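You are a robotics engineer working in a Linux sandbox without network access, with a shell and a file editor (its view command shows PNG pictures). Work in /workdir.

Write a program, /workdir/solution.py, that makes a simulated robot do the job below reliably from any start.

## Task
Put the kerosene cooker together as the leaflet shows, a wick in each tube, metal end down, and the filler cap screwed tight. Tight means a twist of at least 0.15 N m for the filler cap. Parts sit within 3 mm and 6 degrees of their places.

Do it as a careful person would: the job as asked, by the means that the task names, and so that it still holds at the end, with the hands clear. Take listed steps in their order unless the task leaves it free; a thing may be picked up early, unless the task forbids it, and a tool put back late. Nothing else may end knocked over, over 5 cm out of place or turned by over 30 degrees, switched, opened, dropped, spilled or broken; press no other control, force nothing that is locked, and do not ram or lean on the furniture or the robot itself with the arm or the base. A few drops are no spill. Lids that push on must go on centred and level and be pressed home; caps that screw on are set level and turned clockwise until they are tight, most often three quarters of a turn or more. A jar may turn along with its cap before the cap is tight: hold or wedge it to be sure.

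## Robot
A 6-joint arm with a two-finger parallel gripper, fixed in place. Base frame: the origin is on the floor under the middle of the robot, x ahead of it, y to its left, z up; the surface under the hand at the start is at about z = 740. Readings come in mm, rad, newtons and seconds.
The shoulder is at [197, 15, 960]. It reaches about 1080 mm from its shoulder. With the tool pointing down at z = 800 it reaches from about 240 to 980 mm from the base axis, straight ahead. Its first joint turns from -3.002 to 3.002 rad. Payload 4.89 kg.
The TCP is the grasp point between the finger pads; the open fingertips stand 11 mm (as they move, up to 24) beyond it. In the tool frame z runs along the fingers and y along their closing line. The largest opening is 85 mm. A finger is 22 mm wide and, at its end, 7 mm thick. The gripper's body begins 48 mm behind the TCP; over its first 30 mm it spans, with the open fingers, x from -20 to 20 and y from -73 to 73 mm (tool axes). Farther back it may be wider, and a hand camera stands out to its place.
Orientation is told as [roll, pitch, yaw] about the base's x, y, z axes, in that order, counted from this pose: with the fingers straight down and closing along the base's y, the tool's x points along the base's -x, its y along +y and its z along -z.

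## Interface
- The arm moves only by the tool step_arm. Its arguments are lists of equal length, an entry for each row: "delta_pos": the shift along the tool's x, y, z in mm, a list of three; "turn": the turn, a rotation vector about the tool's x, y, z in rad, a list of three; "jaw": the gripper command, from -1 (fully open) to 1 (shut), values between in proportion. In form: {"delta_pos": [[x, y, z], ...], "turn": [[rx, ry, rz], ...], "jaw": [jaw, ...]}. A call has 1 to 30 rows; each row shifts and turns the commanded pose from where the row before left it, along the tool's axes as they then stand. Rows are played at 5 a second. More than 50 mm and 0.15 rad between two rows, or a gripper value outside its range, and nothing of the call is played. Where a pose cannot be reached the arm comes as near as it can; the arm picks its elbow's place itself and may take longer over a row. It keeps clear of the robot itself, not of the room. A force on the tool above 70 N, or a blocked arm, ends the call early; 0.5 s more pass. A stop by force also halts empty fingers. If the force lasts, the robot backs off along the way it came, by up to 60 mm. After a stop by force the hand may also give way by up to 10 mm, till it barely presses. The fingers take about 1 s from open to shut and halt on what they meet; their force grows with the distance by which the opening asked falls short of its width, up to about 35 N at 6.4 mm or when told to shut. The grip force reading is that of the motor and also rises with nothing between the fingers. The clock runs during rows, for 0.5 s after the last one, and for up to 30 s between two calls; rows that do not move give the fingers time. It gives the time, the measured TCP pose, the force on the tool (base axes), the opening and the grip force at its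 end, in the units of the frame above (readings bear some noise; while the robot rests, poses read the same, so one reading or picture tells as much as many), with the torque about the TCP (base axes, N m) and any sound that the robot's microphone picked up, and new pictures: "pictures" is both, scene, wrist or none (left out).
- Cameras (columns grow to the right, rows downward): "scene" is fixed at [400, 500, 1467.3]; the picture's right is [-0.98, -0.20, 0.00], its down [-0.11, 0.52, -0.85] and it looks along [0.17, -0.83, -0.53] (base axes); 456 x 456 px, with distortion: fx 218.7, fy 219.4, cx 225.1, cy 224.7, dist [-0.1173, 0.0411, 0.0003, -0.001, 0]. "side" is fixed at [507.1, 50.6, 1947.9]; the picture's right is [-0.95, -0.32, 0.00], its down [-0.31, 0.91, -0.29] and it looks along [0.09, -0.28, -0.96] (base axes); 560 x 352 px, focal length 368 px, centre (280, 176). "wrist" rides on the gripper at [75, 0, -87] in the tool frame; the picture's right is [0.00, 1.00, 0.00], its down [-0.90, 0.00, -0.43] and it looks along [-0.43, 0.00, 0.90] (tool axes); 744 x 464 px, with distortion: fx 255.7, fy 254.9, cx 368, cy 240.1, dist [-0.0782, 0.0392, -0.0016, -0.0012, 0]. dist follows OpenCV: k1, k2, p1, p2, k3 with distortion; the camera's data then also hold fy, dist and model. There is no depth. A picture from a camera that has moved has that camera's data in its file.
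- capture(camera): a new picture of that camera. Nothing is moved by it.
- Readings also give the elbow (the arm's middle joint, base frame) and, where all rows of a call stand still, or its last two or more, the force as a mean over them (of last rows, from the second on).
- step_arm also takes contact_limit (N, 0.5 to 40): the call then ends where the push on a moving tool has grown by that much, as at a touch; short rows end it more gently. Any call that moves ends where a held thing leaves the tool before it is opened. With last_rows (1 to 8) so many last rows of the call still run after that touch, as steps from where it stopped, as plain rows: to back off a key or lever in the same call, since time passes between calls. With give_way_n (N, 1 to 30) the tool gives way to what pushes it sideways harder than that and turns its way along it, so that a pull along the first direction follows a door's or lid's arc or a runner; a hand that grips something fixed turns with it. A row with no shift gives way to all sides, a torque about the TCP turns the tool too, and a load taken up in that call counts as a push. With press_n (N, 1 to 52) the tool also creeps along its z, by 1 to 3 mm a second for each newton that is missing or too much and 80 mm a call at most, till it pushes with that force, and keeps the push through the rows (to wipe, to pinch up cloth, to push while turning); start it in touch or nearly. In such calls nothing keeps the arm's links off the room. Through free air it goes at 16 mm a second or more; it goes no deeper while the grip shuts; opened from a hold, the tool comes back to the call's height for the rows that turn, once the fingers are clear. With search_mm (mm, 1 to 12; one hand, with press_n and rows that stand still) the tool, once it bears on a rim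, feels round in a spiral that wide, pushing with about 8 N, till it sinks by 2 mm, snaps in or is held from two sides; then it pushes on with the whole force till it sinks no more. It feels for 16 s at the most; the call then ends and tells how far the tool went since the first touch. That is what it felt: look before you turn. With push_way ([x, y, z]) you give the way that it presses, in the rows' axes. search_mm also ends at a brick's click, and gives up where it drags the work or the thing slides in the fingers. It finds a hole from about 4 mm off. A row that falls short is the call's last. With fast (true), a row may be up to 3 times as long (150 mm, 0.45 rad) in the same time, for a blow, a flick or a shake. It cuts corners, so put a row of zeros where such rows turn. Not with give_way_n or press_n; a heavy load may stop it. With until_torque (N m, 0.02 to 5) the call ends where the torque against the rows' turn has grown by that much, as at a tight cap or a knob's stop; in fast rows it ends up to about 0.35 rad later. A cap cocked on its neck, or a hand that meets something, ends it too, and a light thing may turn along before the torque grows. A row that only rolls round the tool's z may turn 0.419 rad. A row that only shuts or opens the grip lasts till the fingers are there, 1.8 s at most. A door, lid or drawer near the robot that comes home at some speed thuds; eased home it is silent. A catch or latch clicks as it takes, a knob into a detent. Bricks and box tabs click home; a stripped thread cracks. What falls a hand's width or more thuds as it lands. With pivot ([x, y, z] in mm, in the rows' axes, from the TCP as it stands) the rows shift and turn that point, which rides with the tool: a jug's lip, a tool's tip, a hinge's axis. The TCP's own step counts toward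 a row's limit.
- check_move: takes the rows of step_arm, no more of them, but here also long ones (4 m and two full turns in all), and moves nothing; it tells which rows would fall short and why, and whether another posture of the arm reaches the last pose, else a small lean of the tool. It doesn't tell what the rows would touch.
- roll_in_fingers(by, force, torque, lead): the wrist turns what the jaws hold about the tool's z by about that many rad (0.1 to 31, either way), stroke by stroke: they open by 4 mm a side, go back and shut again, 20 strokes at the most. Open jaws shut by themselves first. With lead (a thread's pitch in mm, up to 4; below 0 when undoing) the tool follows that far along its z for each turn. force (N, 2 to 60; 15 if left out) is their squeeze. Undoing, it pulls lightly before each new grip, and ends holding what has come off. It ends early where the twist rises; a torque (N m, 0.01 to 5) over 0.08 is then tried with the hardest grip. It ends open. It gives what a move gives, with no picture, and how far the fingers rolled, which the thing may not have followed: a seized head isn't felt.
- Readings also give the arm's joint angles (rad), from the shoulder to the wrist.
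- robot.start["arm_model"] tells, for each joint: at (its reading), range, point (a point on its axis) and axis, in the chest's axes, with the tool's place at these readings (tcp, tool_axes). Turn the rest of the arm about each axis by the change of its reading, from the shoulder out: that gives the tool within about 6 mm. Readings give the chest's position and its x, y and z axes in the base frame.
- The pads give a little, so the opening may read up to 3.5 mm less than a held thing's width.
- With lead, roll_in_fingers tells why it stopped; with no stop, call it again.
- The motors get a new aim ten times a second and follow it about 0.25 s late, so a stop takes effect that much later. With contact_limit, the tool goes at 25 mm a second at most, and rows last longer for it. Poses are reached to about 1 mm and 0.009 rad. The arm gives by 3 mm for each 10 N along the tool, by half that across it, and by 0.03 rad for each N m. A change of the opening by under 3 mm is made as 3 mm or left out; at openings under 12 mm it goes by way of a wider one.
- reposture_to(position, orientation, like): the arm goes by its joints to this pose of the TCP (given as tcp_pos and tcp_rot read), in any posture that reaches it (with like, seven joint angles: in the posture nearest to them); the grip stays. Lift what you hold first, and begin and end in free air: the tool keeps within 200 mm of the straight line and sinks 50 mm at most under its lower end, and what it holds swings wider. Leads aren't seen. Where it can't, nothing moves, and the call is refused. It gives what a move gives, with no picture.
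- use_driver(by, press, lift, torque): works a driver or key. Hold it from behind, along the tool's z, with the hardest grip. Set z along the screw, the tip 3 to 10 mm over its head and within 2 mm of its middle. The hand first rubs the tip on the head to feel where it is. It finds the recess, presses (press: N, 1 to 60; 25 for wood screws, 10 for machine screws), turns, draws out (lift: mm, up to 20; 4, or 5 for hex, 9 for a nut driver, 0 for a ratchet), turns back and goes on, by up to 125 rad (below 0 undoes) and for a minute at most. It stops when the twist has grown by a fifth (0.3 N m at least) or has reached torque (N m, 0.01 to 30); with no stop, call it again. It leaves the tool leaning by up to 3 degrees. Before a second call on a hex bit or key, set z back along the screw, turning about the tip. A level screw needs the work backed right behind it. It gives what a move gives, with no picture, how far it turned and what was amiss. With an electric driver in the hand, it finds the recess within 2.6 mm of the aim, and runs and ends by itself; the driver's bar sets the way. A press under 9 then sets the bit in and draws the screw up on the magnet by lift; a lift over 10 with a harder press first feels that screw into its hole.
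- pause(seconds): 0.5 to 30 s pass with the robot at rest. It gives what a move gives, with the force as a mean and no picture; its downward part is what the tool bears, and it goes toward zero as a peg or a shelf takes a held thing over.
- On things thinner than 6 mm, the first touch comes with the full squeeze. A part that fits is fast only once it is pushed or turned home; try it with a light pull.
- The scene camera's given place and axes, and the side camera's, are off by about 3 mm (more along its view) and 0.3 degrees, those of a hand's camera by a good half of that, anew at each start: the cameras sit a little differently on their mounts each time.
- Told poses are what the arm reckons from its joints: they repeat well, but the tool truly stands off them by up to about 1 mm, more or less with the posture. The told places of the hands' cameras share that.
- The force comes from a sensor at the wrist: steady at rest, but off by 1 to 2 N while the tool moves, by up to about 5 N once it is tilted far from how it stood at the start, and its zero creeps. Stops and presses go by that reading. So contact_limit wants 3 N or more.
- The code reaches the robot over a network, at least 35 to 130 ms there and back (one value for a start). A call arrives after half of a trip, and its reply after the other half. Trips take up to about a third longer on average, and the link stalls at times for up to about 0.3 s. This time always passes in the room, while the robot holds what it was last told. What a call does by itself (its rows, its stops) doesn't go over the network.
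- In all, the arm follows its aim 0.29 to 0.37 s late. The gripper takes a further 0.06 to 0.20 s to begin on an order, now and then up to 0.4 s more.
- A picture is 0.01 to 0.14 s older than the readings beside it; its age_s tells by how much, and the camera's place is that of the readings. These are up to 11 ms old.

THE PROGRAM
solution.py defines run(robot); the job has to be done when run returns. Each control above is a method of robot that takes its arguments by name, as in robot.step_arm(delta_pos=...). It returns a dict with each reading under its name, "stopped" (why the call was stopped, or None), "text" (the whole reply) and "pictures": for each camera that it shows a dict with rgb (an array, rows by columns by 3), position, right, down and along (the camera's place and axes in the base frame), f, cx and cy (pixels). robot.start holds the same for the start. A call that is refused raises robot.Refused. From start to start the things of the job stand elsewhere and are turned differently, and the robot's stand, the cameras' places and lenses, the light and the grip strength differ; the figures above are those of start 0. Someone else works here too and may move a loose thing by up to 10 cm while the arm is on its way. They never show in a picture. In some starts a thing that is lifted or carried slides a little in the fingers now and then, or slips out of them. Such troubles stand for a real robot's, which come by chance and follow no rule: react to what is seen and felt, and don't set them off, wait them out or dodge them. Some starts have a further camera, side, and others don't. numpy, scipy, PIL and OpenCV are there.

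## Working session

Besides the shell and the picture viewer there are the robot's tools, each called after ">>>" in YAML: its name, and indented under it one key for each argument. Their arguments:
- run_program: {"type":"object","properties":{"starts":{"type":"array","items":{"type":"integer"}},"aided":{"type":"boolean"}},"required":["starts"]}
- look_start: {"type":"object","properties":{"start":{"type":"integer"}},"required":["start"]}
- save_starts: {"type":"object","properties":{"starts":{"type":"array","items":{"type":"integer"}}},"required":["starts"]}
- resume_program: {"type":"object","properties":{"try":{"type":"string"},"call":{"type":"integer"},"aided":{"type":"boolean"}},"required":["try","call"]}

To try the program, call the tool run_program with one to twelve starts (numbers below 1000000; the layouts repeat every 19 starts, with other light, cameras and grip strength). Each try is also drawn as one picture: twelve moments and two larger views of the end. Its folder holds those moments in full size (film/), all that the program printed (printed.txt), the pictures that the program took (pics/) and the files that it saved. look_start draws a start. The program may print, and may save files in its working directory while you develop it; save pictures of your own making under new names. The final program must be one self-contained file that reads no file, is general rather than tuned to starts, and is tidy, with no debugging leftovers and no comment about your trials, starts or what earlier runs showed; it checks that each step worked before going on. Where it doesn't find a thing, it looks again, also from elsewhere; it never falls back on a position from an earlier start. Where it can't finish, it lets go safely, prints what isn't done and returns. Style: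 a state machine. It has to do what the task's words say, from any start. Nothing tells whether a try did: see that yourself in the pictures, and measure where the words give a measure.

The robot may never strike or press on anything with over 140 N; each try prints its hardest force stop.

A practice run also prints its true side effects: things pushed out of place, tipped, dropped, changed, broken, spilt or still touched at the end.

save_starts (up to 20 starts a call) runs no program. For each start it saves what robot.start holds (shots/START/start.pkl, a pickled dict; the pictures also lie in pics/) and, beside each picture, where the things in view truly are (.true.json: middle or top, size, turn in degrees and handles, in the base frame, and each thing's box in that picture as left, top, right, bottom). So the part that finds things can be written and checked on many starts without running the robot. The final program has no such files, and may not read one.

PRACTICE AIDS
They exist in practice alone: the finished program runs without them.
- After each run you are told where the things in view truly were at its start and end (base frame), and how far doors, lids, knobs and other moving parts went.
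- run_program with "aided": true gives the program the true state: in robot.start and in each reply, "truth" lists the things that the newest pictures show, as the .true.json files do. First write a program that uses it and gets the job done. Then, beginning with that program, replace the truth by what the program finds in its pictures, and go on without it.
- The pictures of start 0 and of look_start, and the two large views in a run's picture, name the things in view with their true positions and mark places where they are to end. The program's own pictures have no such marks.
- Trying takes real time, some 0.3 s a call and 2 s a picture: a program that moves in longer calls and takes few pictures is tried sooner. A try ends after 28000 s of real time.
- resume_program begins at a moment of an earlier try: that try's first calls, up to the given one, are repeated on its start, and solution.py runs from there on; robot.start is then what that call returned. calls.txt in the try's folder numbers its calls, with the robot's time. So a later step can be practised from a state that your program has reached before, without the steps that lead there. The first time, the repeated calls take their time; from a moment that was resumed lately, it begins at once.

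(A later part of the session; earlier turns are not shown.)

```bash
cd /workdir; md5sum solution.py; wc -l solution.py; ls -d runs/* 2>/dev/null | tail -5; ls
```

```text
cc4372ba4e8d9ba51a29f05d19d939be  solution.py
1932 solution.py
runs/041_start259
runs/041_start260
runs/041_start261
runs/041_start262
runs/041_start263
build.sh
build_v.sh
crop.py
dev.py
dev_aid.py
dev_aid_v1.py
dev_drop.py
dev_drop2.py
dev_exp.py
dev_far.py
dev_hook.py
dev_rev.py
dev_ring.py
dev_seat.py
dev_tight.py
e1.py
e2.py
e3.py
e4.py
e5.py
e6.py
e7.py
ed.py
ex1.py
final.sh
final_v10.txt
kin.py
layouts.pkl
layouts.py
leaf.py
lg.sh
lib0.py
lib1.py
m_rest.py
m_tank.py
meas.py
mont.py
off.py
pics
rec.py
runs
rv.py
sh.sh
shots
slides.py
solution.py
src
src_v1
src_v10
src_v11
src_v2
src_v3
src_v4
src_v5
src_v6
src_v7
src_v8
src_v9
start0
survey.py
survey.txt
t_248.py
t_all.sh
t_body.py
t_cap.py
t_cap2.py
t_chk.py
t_chk2.py
t_collar.py
t_collar2.py
t_ends.py
t_ends2.py
t_find.py
t_fing.py
t_fl.py
t_fp.py
t_fp2.py
t_gap.py
t_hold.py
t_ins.py
t_ins2.py
t_insp.py
t_insp2.py
t_leaf2.py
t_marg.py
t_mem.py
t_moved.py
t_mv.py
t_nb.py
t_nb2.py
t_nov.py
t_noway.py
t_out.py
t_pics.py
t_pin.py
t_pin2.py
t_plan.py
t_plan2.py
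t_plan3.py
t_q.py
t_ret.py
t_rev.py
t_rim2.py
t_rims.py
t_roll.py
t_short.py
t_shove.py
t_shove2.py
t_six.py
t_six2.py
t_six3.py
t_sl.py
t_slide.py
t_slide2.py
t_steel.py
t_sum.py
t_surv.py
t_syn.py
t_tk.py
t_tq.py
t_tum.py
t_tum2.py
t_tum3.py
t_turn.py
t_v.py
t_wk.py
t_wk2.py
t_wk3.py
t_x.py
v_tmp.py
vis.py
```

>>> run_program:
  starts: [264,265,266,267,268,269,270,271]

```text
start 264: the program ran to its end; ended at 766 s after 362 calls; force stops 0; side effects: none; picture: runs/042_start264/film.png
truly, at the start (base frame, mm): stove tank middle [622.0, -260.0, 791.0], turned -132.0 degrees; stove wick middle [700.0, 57.0, 777.0], turned -134.0 degrees; stove wick middle [677.0, 32.0, 777.0], turned -134.0 degrees; stove wick middle [653.0, 8.0, 777.0], turned -134.0 degrees; stove wick middle [629.0, -16.0, 777.0], turned -134.0 degrees; stove wick middle [605.0, -41.0, 777.0], turned -134.0 degrees; stove wick middle [582.0, -65.0, 777.0], turned -134.0 degrees; inner burner sleeve middle [511.0, -440.0, 782.0], turned -142.0 degrees; outer burner sleeve middle [377.0, -401.0, 780.0], turned 4.0 degrees; heat shield middle [294.0, -546.0, 785.0], turned -128.0 degrees; stove leg middle [784.0, 177.0, 828.0], turned -133.0 degrees; stove leg middle [753.0, 145.0, 828.0], turned -133.0 degrees; stove leg middle [723.0, 112.0, 828.0], turned -133.0 degrees; top ring middle [850.0, -59.0, 749.0], turned -124.0 degrees; pot grate middle [556.0, -637.0, 754.0], turned 152.0 degrees; fuel strainer middle [515.0, -55.0, 754.0], turned 52.0 degrees
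truly, at the end (base frame, mm): stove tank middle [622.0, -260.0, 791.0], turned -132.0 degrees; stove wick middle [587.0, -253.0, 826.0], turned -142.0 degrees; stove wick middle [611.0, -226.0, 826.0], turned -175.0 degrees; stove wick middle [598.0, -287.0, 826.0], turned -176.0 degrees; stove wick middle [646.0, -234.0, 826.0], turned 108.0 degrees; stove wick middle [633.0, -295.0, 826.0], turned -142.0 degrees; stove wick middle [656.0, -268.0, 826.0], turned 168.0 degrees; inner burner sleeve middle [622.0, -261.0, 877.0], turned -124.0 degrees; outer burner sleeve middle [623.0, -260.0, 875.0], turned 32.0 degrees; heat shield middle [622.0, -260.0, 880.0], turned -81.0 degrees; stove leg middle [527.0, -290.0, 875.0], turned -144.0 degrees; stove leg middle [643.0, -162.0, 875.0], turned 118.0 degrees; stove leg middle [696.0, -328.0, 875.0], turned -173.0 degrees; top ring middle [622.0, -260.0, 949.0], turned -132.0 degrees; pot grate middle [622.0, -261.0, 952.0], turned -177.0 degrees; fuel strainer middle [549.0, -194.0, 828.0], turned 37.0 degrees
The cooker is put together and its filler cap is tight.

start 265: the program ran to its end; ended at 834 s after 383 calls; force stops 0; side effects: none; picture: runs/042_start265/film.png
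truly, at the start (base frame, mm): stove tank middle [772.0, -267.0, 791.0], turned -32.0 degrees; inner burner sleeve middle [564.0, -393.0, 782.0], turned 101.0 degrees; outer burner sleeve middle [486.0, -296.0, 780.0], turned -146.0 degrees; heat shield middle [378.0, -489.0, 785.0], turned 105.0 degrees; stove leg middle [942.0, 184.0, 828.0], turned -135.0 degrees; stove leg middle [910.0, 152.0, 828.0], turned -135.0 degrees; stove leg middle [878.0, 120.0, 828.0], turned -135.0 degrees; top ring middle [1033.0, -15.0, 749.0], turned 122.0 degrees; pot grate middle [665.0, -584.0, 754.0], turned -172.0 degrees; fuel strainer middle [662.0, -103.0, 754.0], turned 176.0 degrees; filler cap middle [549.0, -196.0, 748.0], turned 124.0 degrees
truly, at the end (base frame, mm): stove tank middle [771.0, -267.0, 791.0], turned -32.0 degrees; stove wick middle [740.0, -249.0, 826.0], turned 108.0 degrees; stove wick middle [740.0, -285.0, 826.0], turned 148.0 degrees; stove wick middle [771.0, -304.0, 826.0], turned -162.0 degrees; inner burner sleeve middle [771.0, -267.0, 877.0], turned 118.0 degrees; outer burner sleeve middle [772.0, -267.0, 875.0], turned -120.0 degrees; heat shield middle [772.0, -267.0, 880.0], turned 153.0 degrees; stove leg middle [671.0, -263.0, 875.0], turned -162.0 degrees; stove leg middle [825.0, -182.0, 875.0], turned 98.0 degrees; stove leg middle [818.0, -355.0, 875.0], turned 168.0 degrees; top ring middle [772.0, -268.0, 949.0], turned 87.0 degrees; pot grate middle [772.0, -267.0, 951.0], turned -77.0 degrees; fuel strainer middle [719.0, -350.0, 828.0], turned 160.0 degrees; filler cap middle [719.0, -350.0, 839.0], turned 117.0 degrees; leaflet middle [1119.0, -318.0, 873.0], turned -136.0 degrees; wick holder middle [785.0, 20.0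, 753.0], turned -137.0 degrees
The cooker is put together and its filler cap is tight.

start 266: the program ran to its end; ended at 822 s after 379 calls; force stops 0; side effects: none; picture: runs/042_start266/film.png
truly, at the start (base frame, mm): stove tank middle [735.0, -373.0, 791.0], turned -133.0 degrees; stove wick middle [800.0, -47.0, 777.0], turned -144.0 degrees; stove wick middle [772.0, -67.0, 777.0], turned -144.0 degrees; stove wick middle [745.0, -87.0, 777.0], turned -144.0 degrees; stove wick middle [717.0, -107.0, 777.0], turned -144.0 degrees; stove wick middle [690.0, -127.0, 777.0], turned -144.0 degrees; stove wick middle [662.0, -147.0, 777.0], turned -144.0 degrees; inner burner sleeve middle [578.0, -515.0, 782.0], turned -128.0 degrees; outer burner sleeve middle [466.0, -413.0, 780.0], turned -131.0 degrees; heat shield middle [322.0, -577.0, 785.0], turned -172.0 degrees; stove leg middle [908.0, 68.0, 828.0], turned -140.0 degrees; stove leg middle [874.0, 39.0, 828.0], turned -140.0 degrees; stove leg middle [840.0, 9.0, 828.0], turned -140.0 degrees; top ring middle [997.0, -140.0, 749.0], turned -58.0 degrees; pot grate middle [456.0, -762.0, 754.0], turned 16.0 degrees; fuel strainer middle [661.0, -218.0, 754.0], turned 153.0 degrees
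truly, at the end (base frame, mm): stove tank middle [735.0, -373.0, 791.0], turned -133.0 degrees; stove wick middle [700.0, -364.0, 826.0], turned 77.0 degrees; stove wick middle [725.0, -338.0, 826.0], turned 157.0 degrees; stove wick middle [711.0, -399.0, 826.0], turned 167.0 degrees; stove wick middle [746.0, -407.0, 826.0], turned 58.0 degrees; inner burner sleeve middle [735.0, -372.0, 878.0], turned -111.0 degrees; outer burner sleeve middle [735.0, -373.0, 875.0], turned -113.0 degrees; heat shield middle [735.0, -372.0, 880.0], turned -135.0 degrees; stove leg middle [639.0, -402.0, 875.0], turned -143.0 degrees; stove leg middle [758.0, -275.0, 875.0], turned 117.0 degrees; stove leg middle [808.0, -441.0, 875.0], turned -103.0 degrees; top ring middle [736.0, -372.0, 949.0], turned -133.0 degrees; pot grate middle [735.0, -373.0, 951.0], turned 92.0 degrees; fuel strainer middle [663.0, -307.0, 828.0], turned 150.0 degrees; filler cap middle [663.0, -306.0, 839.0], turned -114.0 degrees; wick holder middle [731.0, -97.0, 753.0], turned -144.0 degrees
The cooker is put together and its filler cap is tight.

start 267: the program ran to its end; ended at 523 s after 175 calls; force stops 0; side effects: ks wick5 on the floor; picture: runs/042_start267/film.png
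truly, at the start (base frame, mm): stove tank middle [683.0, -399.0, 791.0], turned 136.0 degrees; stove wick middle [631.0, -106.0, 777.0], turned -135.0 degrees; stove wick middle [607.0, -130.0, 777.0], turned -135.0 degrees; stove wick middle [583.0, -154.0, 777.0], turned -135.0 degrees; stove wick middle [559.0, -178.0, 777.0], turned -135.0 degrees; stove wick middle [535.0, -202.0, 777.0], turned -135.0 degrees; stove wick middle [511.0, -226.0, 777.0], turned -135.0 degrees; inner burner sleeve middle [465.0, -500.0, 782.0], turned -110.0 degrees; outer burner sleeve middle [397.0, -411.0, 780.0], turned -134.0 degrees; heat shield middle [312.0, -556.0, 785.0], turned 68.0 degrees; stove leg middle [836.0, 74.0, 828.0], turned -139.0 degrees; stove leg middle [803.0, 44.0, 828.0], turned -139.0 degrees; stove leg middle [769.0, 14.0, 828.0], turned -139.0 degrees; top ring middle [934.0, -99.0, 749.0], turned 36.0 degrees; pot grate middle [440.0, -735.0, 754.0], turned -70.0 degrees; fuel strainer middle [284.0, -423.0, 754.0], turned 46.0 degrees
truly, at the end (base frame, mm): stove tank middle [683.0, -399.0, 791.0], turned 136.0 degrees; stove wick middle [631.0, -106.0, 777.0], turned -135.0 degrees; stove wick middle [607.0, -130.0, 777.0], turned -135.0 degrees; stove wick middle [583.0, -154.0, 777.0], turned -135.0 degrees; stove wick middle [559.0, -178.0, 777.0], turned -135.0 degrees; stove wick middle [535.0, -202.0, 777.0], turned -135.0 degrees; inner burner sleeve middle [465.0, -500.0, 782.0], turned -110.0 degrees; outer burner sleeve middle [397.0, -411.0, 780.0], turned -134.0 degrees; heat shield middle [312.0, -556.0, 785.0], turned 68.0 degrees; stove leg middle [836.0, 74.0, 828.0], turned -139.0 degrees; stove leg middle [803.0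, 44.0, 828.0], turned -139.0 degrees; stove leg middle [769.0, 14.0, 828.0], turned -139.0 degrees; top ring middle [934.0, -99.0, 749.0], turned 36.0 degrees; pot grate middle [440.0, -735.0, 754.0], turned -70.0 degrees; fuel strainer middle [751.0, -328.0, 828.0], turned 33.0 degrees; filler cap middle [751.0, -329.0, 839.0], turned -52.0 degrees
Setback: the wick slipped out.
Stopped: the wick could not be found. Not put in: wick, wick, wick, wick, wick, wick, inner sleeve, outer sleeve, heat shield, leg, leg, leg, top ring, grate.

start 268: the program ran to its end; ended at 866 s after 396 calls; force stops 0; side effects: none; picture: runs/042_start268/film.png
truly, at the start (base frame, mm): stove tank middle [777.0, -333.0, 791.0], turned -141.0 degrees; stove wick middle [831.0, -23.0, 777.0], turned -133.0 degrees; stove wick middle [808.0, -48.0, 777.0], turned -133.0 degrees; stove wick middle [784.0, -73.0, 777.0], turned -133.0 degrees; stove wick middle [761.0, -98.0, 777.0], turned -133.0 degrees; stove wick middle [738.0, -123.0, 777.0], turned -133.0 degrees; stove wick middle [715.0, -148.0, 777.0], turned -133.0 degrees; inner burner sleeve middle [721.0, -555.0, 782.0], turned 45.0 degrees; outer burner sleeve middle [496.0, -416.0, 780.0], turned 1.0 degrees; heat shield middle [340.0, -562.0, 785.0], turned -15.0 degrees; stove leg middle [979.0, 128.0, 828.0], turned -143.0 degrees; stove leg middle [943.0, 101.0, 828.0], turned -143.0 degrees; stove leg middle [907.0, 74.0, 828.0], turned -143.0 degrees; top ring middle [993.0, -111.0, 749.0], turned -136.0 degrees; pot grate middle [604.0, -661.0, 754.0], turned 127.0 degrees; fuel strainer middle [582.0, -272.0, 754.0], turned -93.0 degrees
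truly, at the end (base frame, mm): stove tank middle [777.0, -333.0, 791.0], turned -141.0 degrees; stove wick middle [744.0, -321.0, 826.0], turned 129.0 degrees; stove wick middle [772.0, -297.0, 826.0], turned 150.0 degrees; stove wick middle [749.0, -356.0, 826.0], turned 150.0 degrees; inner burner sleeve middle [777.0, -333.0, 877.0], turned 65.0 degrees; outer burner sleeve middle [777.0, -333.0, 875.0], turned 21.0 degrees; heat shield middle [777.0, -333.0, 880.0], turned 23.0 degrees; stove leg middle [678.0, -349.0, 875.0], turned -151.0 degrees; stove leg middle [812.0, -239.0, 875.0], turned 120.0 degrees; stove leg middle [840.0, -411.0, 875.0], turned -110.0 degrees; top ring middle [777.0, -334.0, 949.0], turned -141.0 degrees; pot grate middle [777.0, -334.0, 951.0], turned 174.0 degrees; fuel strainer middle [714.0, -257.0, 828.0], turned -86.0 degrees; filler cap middle [715.0, -257.0, 839.0], turned -30.0 degrees; wick holder middle [773.0, -86.0, 753.0], turned -133.0 degrees; leaflet middle [1150.0, -355.0, 873.0], turned -136.0 degrees
Setback: the filler cap was not where it was seen.
The cooker is put together and its filler cap is tight.

start 269: the program ran to its end; ended at 913 s after 398 calls; force stops 0; side effects: none; picture: runs/042_start269/film.png
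truly, at the start (base frame, mm): stove tank middle [679.0, -219.0, 791.0], turned -137.0 degrees; stove wick middle [683.0, 41.0, 777.0], turned -144.0 degrees; stove wick middle [655.0, 21.0, 777.0], turned -144.0 degrees; stove wick middle [627.0, 1.0, 777.0], turned -144.0 degrees; stove wick middle [600.0, -19.0, 777.0], turned -144.0 degrees; stove wick middle [572.0, -38.0, 777.0], turned -144.0 degrees; stove wick middle [544.0, -58.0, 777.0], turned -144.0 degrees; inner burner sleeve middle [609.0, -421.0, 782.0], turned 33.0 degrees; outer burner sleeve middle [433.0, -298.0, 780.0], turned -139.0 degrees; heat shield middle [257.0, -437.0, 785.0], turned -135.0 degrees; stove leg middle [867.0, 215.0, 828.0], turned -147.0 degrees; stove leg middle [830.0, 191.0, 828.0], turned -147.0 degrees; stove leg middle [792.0, 166.0, 828.0], turned -147.0 degrees; top ring middle [945.0, 27.0, 749.0], turned 48.0 degrees; pot grate middle [452.0, -555.0, 754.0], turned -6.0 degrees; fuel strainer middle [551.0, -386.0, 754.0], turned 146.0 degrees
truly, at the end (base frame, mm): stove tank middle [679.0, -219.0, 791.0], turned -137.0 degrees; stove wick middle [644.0, -209.0, 826.0], turned 114.0 degrees; stove wick middle [671.0, -184.0, 826.0], turned 164.0 degrees; stove wick middle [653.0, -243.0, 826.0], turned -176.0 degrees; inner burner sleeve middle [678.0, -219.0, 877.0], turned 56.0 degrees; outer burner sleeve middle [679.0, -218.0, 875.0], turned -118.0 degrees; heat shield middle [679.0, -218.0, 880.0], turned -83.0 degrees; stove leg middle [581.0, -242.0, 875.0], turned -156.0 degrees; stove leg middle [707.0, -123.0, 875.0], turned 114.0 degrees; stove leg middle [747.0, -291.0, 875.0], turned -178.0 degrees; top ring middle [679.0, -218.0, 949.0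], turned -17.0 degrees; pot grate middle [679.0, -218.0, 951.0], turned 89.0 degrees; fuel strainer middle [612.0, -148.0, 828.0], turned 162.0 degrees; filler cap middle [611.0, -147.0, 839.0], turned -138.0 degrees; wick holder middle [613.0, -9.0, 753.0], turned -144.0 degrees; leaflet middle [1020.0, -373.0, 873.0], turned -137.0 degrees
Setback: the filler cap slipped out.
Setback: the leg did not go in.
The cooker is put together and its filler cap is tight.

start 270: the program ran to its end; ended at 878 s after 408 calls; force stops 0; side effects: none; picture: runs/042_start270/film.png
truly, at the start (base frame, mm): stove tank middle [782.0, -273.0, 791.0], turned -152.0 degrees; stove wick middle [865.0, 114.0, 777.0], turned -128.0 degrees; stove wick middle [844.0, 88.0, 777.0], turned -128.0 degrees; stove wick middle [823.0, 61.0, 777.0], turned -128.0 degrees; stove wick middle [802.0, 34.0, 777.0], turned -128.0 degrees; stove wick middle [781.0, 8.0, 777.0], turned -128.0 degrees; stove wick middle [759.0, -19.0, 777.0], turned -128.0 degrees; inner burner sleeve middle [553.0, -206.0, 782.0], turned -46.0 degrees; outer burner sleeve middle [485.0, -305.0, 780.0], turned -126.0 degrees; heat shield middle [425.0, -482.0, 785.0], turned 81.0 degrees; stove leg middle [1014.0, 178.0, 828.0], turned -150.0 degrees; stove leg middle [975.0, 156.0, 828.0], turned -150.0 degrees; stove leg middle [936.0, 133.0, 828.0], turned -150.0 degrees; top ring middle [1062.0, -37.0, 749.0], turned -129.0 degrees; pot grate middle [595.0, -622.0, 754.0], turned -152.0 degrees; fuel strainer middle [599.0, -137.0, 754.0], turned 26.0 degrees
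truly, at the end (base frame, mm): stove tank middle [782.0, -274.0, 791.0], turned -152.0 degrees; stove wick middle [752.0, -255.0, 826.0], turned 88.0 degrees; stove wick middle [751.0, -290.0, 826.0], turned 148.0 degrees; stove wick middle [784.0, -237.0, 826.0], turned 148.0 degrees; inner burner sleeve middle [783.0, -274.0, 877.0], turned -48.0 degrees; outer burner sleeve middle [782.0, -273.0, 875.0], turned -97.0 degrees; heat shield middle [782.0, -273.0, 880.0], turned 121.0 degrees; stove leg middle [682.0, -269.0, 875.0], turned -172.0 degrees; stove leg middle [836.0, -189.0, 875.0], turned 118.0 degrees; stove leg middle [828.0, -363.0, 875.0], turned -82.0 degrees; top ring middle [781.0, -273.0, 949.0], turned -152.0 degrees; pot grate middle [782.0, -274.0, 952.0], turned -108.0 degrees; fuel strainer middle [737.0, -187.0, 828.0], turned -13.0 degrees; filler cap middle [737.0, -187.0, 839.0], turned -103.0 degrees; leaflet middle [1155.0, -331.0, 873.0], turned -126.0 degrees
Setback: the heat shield did not go in.
Setback: the top ring is hard to reach.
The cooker is put together and its filler cap is tight.

start 271: the program ran to its end; ended at 809 s after 359 calls; force stops 0; side effects: none; picture: runs/042_start271/film.png
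truly, at the start (base frame, mm): stove tank middle [710.0, -202.0, 791.0], turned -139.0 degrees; stove wick middle [769.0, 107.0, 777.0], turned -132.0 degrees; stove wick middle [746.0, 82.0, 777.0], turned -132.0 degrees; stove wick middle [677.0, 7.0, 777.0], turned -132.0 degrees; stove wick middle [655.0, -18.0, 777.0], turned -132.0 degrees; inner burner sleeve middle [603.0, -395.0, 782.0], turned -91.0 degrees; outer burner sleeve middle [425.0, -183.0, 780.0], turned -94.0 degrees; heat shield middle [324.0, -411.0, 785.0], turned 173.0 degrees; stove leg middle [929.0, 269.0, 828.0], turned -150.0 degrees; stove leg middle [890.0, 247.0, 828.0], turned -150.0 degrees; stove leg middle [851.0, 225.0, 828.0], turned -150.0 degrees; top ring middle [957.0, 18.0, 749.0], turned -52.0 degrees; pot grate middle [501.0, -560.0, 754.0], turned -73.0 degrees; fuel strainer middle [618.0, -61.0, 754.0], turned -74.0 degrees; filler cap middle [542.0, -306.0, 748.0], turned -110.0 degrees
truly, at the end (base frame, mm): stove tank middle [710.0, -202.0, 791.0], turned -139.0 degrees; stove wick middle [676.0, -191.0, 826.0], turned 121.0 degrees; stove wick middle [683.0, -225.0, 826.0], turned 161.0 degrees; stove wick middle [704.0, -166.0, 826.0], turned 161.0 degrees; inner burner sleeve middle [710.0, -203.0, 877.0], turned -69.0 degrees; outer burner sleeve middle [710.0, -201.0, 875.0], turned -85.0 degrees; heat shield middle [710.0, -203.0, 880.0], turned -146.0 degrees; stove leg middle [612.0, -221.0, 875.0], turned -169.0 degrees; stove leg middle [742.0, -107.0, 875.0], turned 111.0 degrees; stove leg middle [776.0, -277.0, 875.0], turned -179.0 degrees; top ring middle [709.0, -202.0, 949.0], turned -18.0 degrees; pot grate middle [710.0, -203.0, 951.0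], turned -3.0 degrees; fuel strainer middle [645.0, -129.0, 828.0], turned -4.0 degrees; filler cap middle [645.0, -128.0, 839.0], turned -123.0 degrees; leaflet middle [1041.0, -316.0, 873.0], turned -127.0 degrees; wick holder middle [712.0, 45.0, 753.0], turned -132.0 degrees
Setback: the leg did not go in.
The cooker is put together and its filler cap is tight.
```

```bash
cd /workdir; cat runs/042_start267/printed.txt; cat runs/042_start267/calls.txt | sed -n 40,110p | cut -c1-220; ls runs/042_start267/pics | wc -l
```

```text
Setback: the wick slipped out.
Stopped: the wick could not be found. Not put in: wick, wick, wick, wick, wick, wick, inner sleeve, outer sleeve, heat shield, leg, leg, leg, top ring, grate.
40 103.5 s capture
41 104.9 s step_arm
42 106.0 s step_arm
43 109.4 s step_arm
44 109.4 s capture
45 111.0 s step_arm
46 112.5 s step_arm
47 112.6 s capture
48 117.8 s step_arm
49 125.2 s step_arm
50 125.3 s capture
51 126.4 s step_arm
52 127.5 s step_arm
53 129.8 s step_arm
54 131.5 s step_arm
55 133.0 s step_arm
56 139.3 s step_arm
57 143.6 s step_arm
58 143.7 s capture
59 145.4 s step_arm
60 145.5 s capture
61 146.9 s step_arm
62 148.0 s step_arm
63 150.1 s step_arm
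64 150.2 s capture
65 151.8 s step_arm
66 153.3 s step_arm
67 153.3 s capture
68 157.5 s step_arm
69 157.6 s capture
70 159.6 s step_arm
71 160.7 s step_arm
72 223.5 s roll_in_fingers
73 224.8 s step_arm
74 226.3 s step_arm
75 226.3 s capture
76 231.5 s step_arm
77 236.7 s step_arm
78 236.8 s capture
79 237.9 s step_arm
80 240.2 s step_arm
81 241.9 s step_arm
82 243.4 s step_arm
83 246.0 s step_arm
84 247.7 s step_arm
85 253.4 s step_arm
86 253.5 s capture
87 257.6 s step_arm
88 257.7 s capture
89 261.6 s step_arm
90 261.7 s capture
91 269.1 s step_arm
92 274.4 s step_arm
93 274.4 s capture
94 278.8 s step_arm
95 284.6 s step_arm
96 284.7 s capture
97 289.1 s step_arm
98 294.3 s step_arm
99 294.4 s capture
100 302.4 s step_arm
101 303.5 s step_arm
102 309.1 s step_arm
103 309.2 s capture
104 313.5 s step_arm
105 319.1 s step_arm
106 319.2 s capture
107 323.5 s step_arm
108 329.1 s step_arm
109 329.2 s capture
110 336.6 s step_arm
132
```

View /workdir/runs/042_start267/film.png

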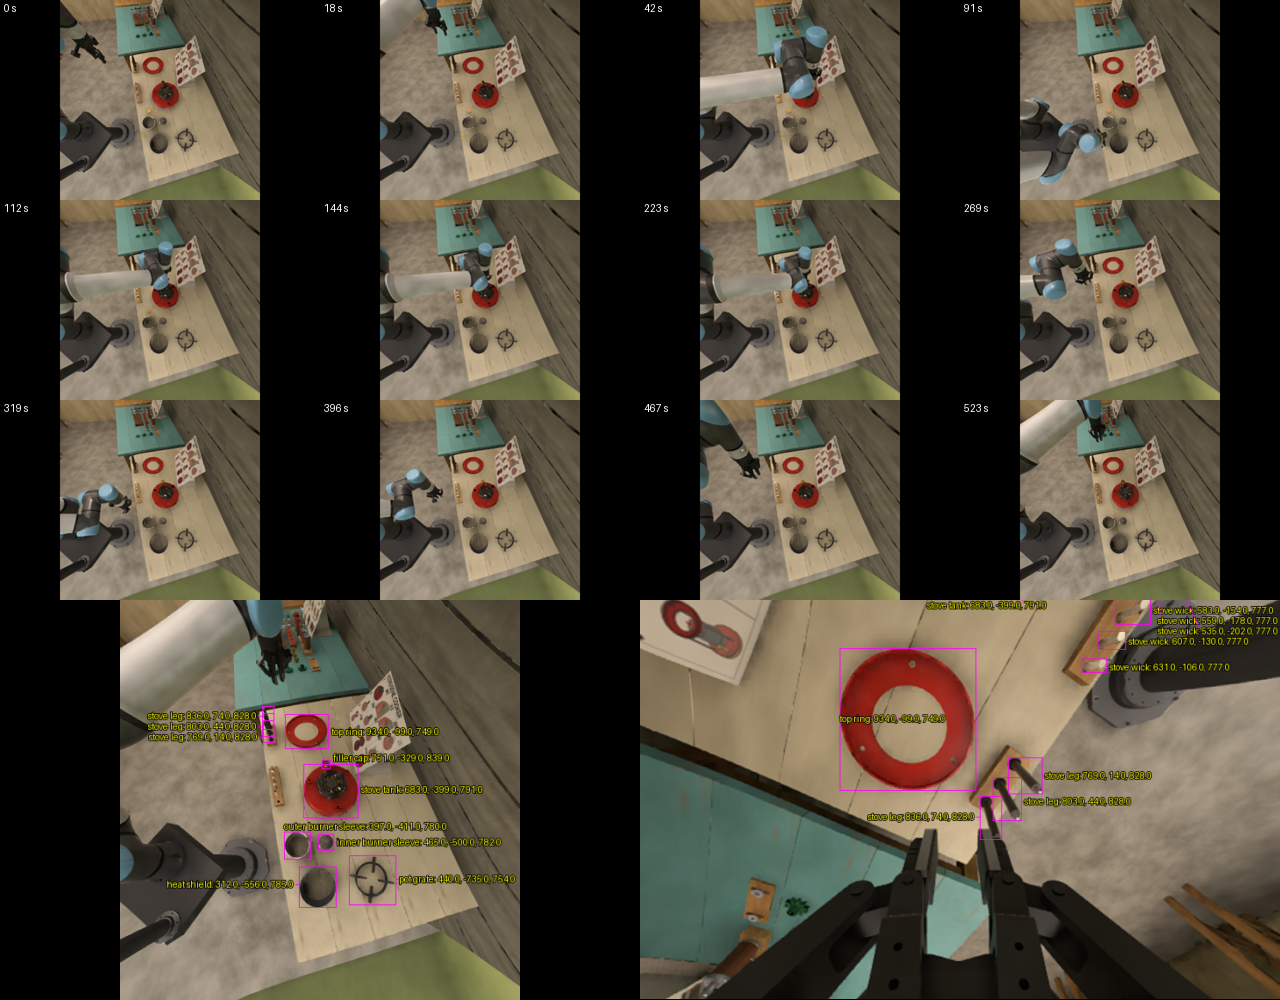

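```bash
cd /workdir; cat t_pics.py; ls runs/042_start267/pics | grep png | tr '\n' ' '; ls runs/042_start267
```

```text
import sys, glob, json, cv2, numpy as np
d = glob.glob(f'/workdir/runs/{sys.argv[1]}*')[0]; a, b = int(sys.argv[2]), int(sys.argv[3])
ims = []
for f in sorted(glob.glob(d + '/pics/*_wrist.json'), key=lambda f: int(f.split('/')[-1].split('_')[0])):
    n = int(f.split('/')[-1].split('_')[0])
    if not a <= n <= b: continue
    j = json.load(open(f)); down, along = np.array(j['down']), np.array(j['along'])
    x, z = -0.9 * down - 0.43 * along, -0.43 * down + 0.9 * along
    tcp = np.array(j['position']) - 75 * x + 87 * z
    print(n, tcp.round(), 'z', z.round(2), 'y', np.round(j['right'], 2))
    im = cv2.imread(f[:-4] + 'png')[40:440, 130:610]
    im = cv2.resize((255 * (im / 255) ** 0.8).astype(np.uint8), None, fx=.66, fy=.66, interpolation=cv2.INTER_AREA)
    cv2.putText(im, '#%d' % n, (4, 14), 0, 0.5, (0, 255, 0))
    ims.append(im)
while len(ims) % 5: ims.append(ims[0] * 0)
cv2.imwrite('/tmp/a.png', np.vstack([np.hstack(ims[i:i + 5]) for i in range(0, len(ims), 5)]))
000_scene.png 000_side.png 000_wrist.png 004_wrist.png 006_wrist.png 009_wrist.png 011_wrist.png 014_wrist.png 016_wrist.png 019_wrist.png 021_wrist.png 024_wrist.png 027_wrist.png 029_wrist.png 032_wrist.png 034_wrist.png 039_wrist.png 048_wrist.png 051_wrist.png 056_wrist.png 060_wrist.png 064_wrist.png 074_wrist.png 076_wrist.png 080_wrist.png 084_wrist.png 086_wrist.png 094_wrist.png 098_wrist.png 107_wrist.png 109_wrist.png 111_wrist.png 115_wrist.png 119_wrist.png 122_wrist.png 127_wrist.png 131_wrist.png 134_wrist.png 138_wrist.png 141_wrist.png 145_wrist.png 148_wrist.png 152_wrist.png 156_wrist.png 158_wrist.png 160_wrist.png 162_wrist.png 164_wrist.png 166_wrist.png 169_wrist.png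 171_wrist.png 173_wrist.png 175_wrist.png 178_wrist.png 180_wrist.png 182_wrist.png 184_wrist.png 186_wrist.png 188_wrist.png 190_wrist.png 193_wrist.png 195_wrist.png 197_wrist.png 201_wrist.png 204_wrist.png 207_wrist.png calls.txt
film
film.png
pics
printed.txt
solution.py
```

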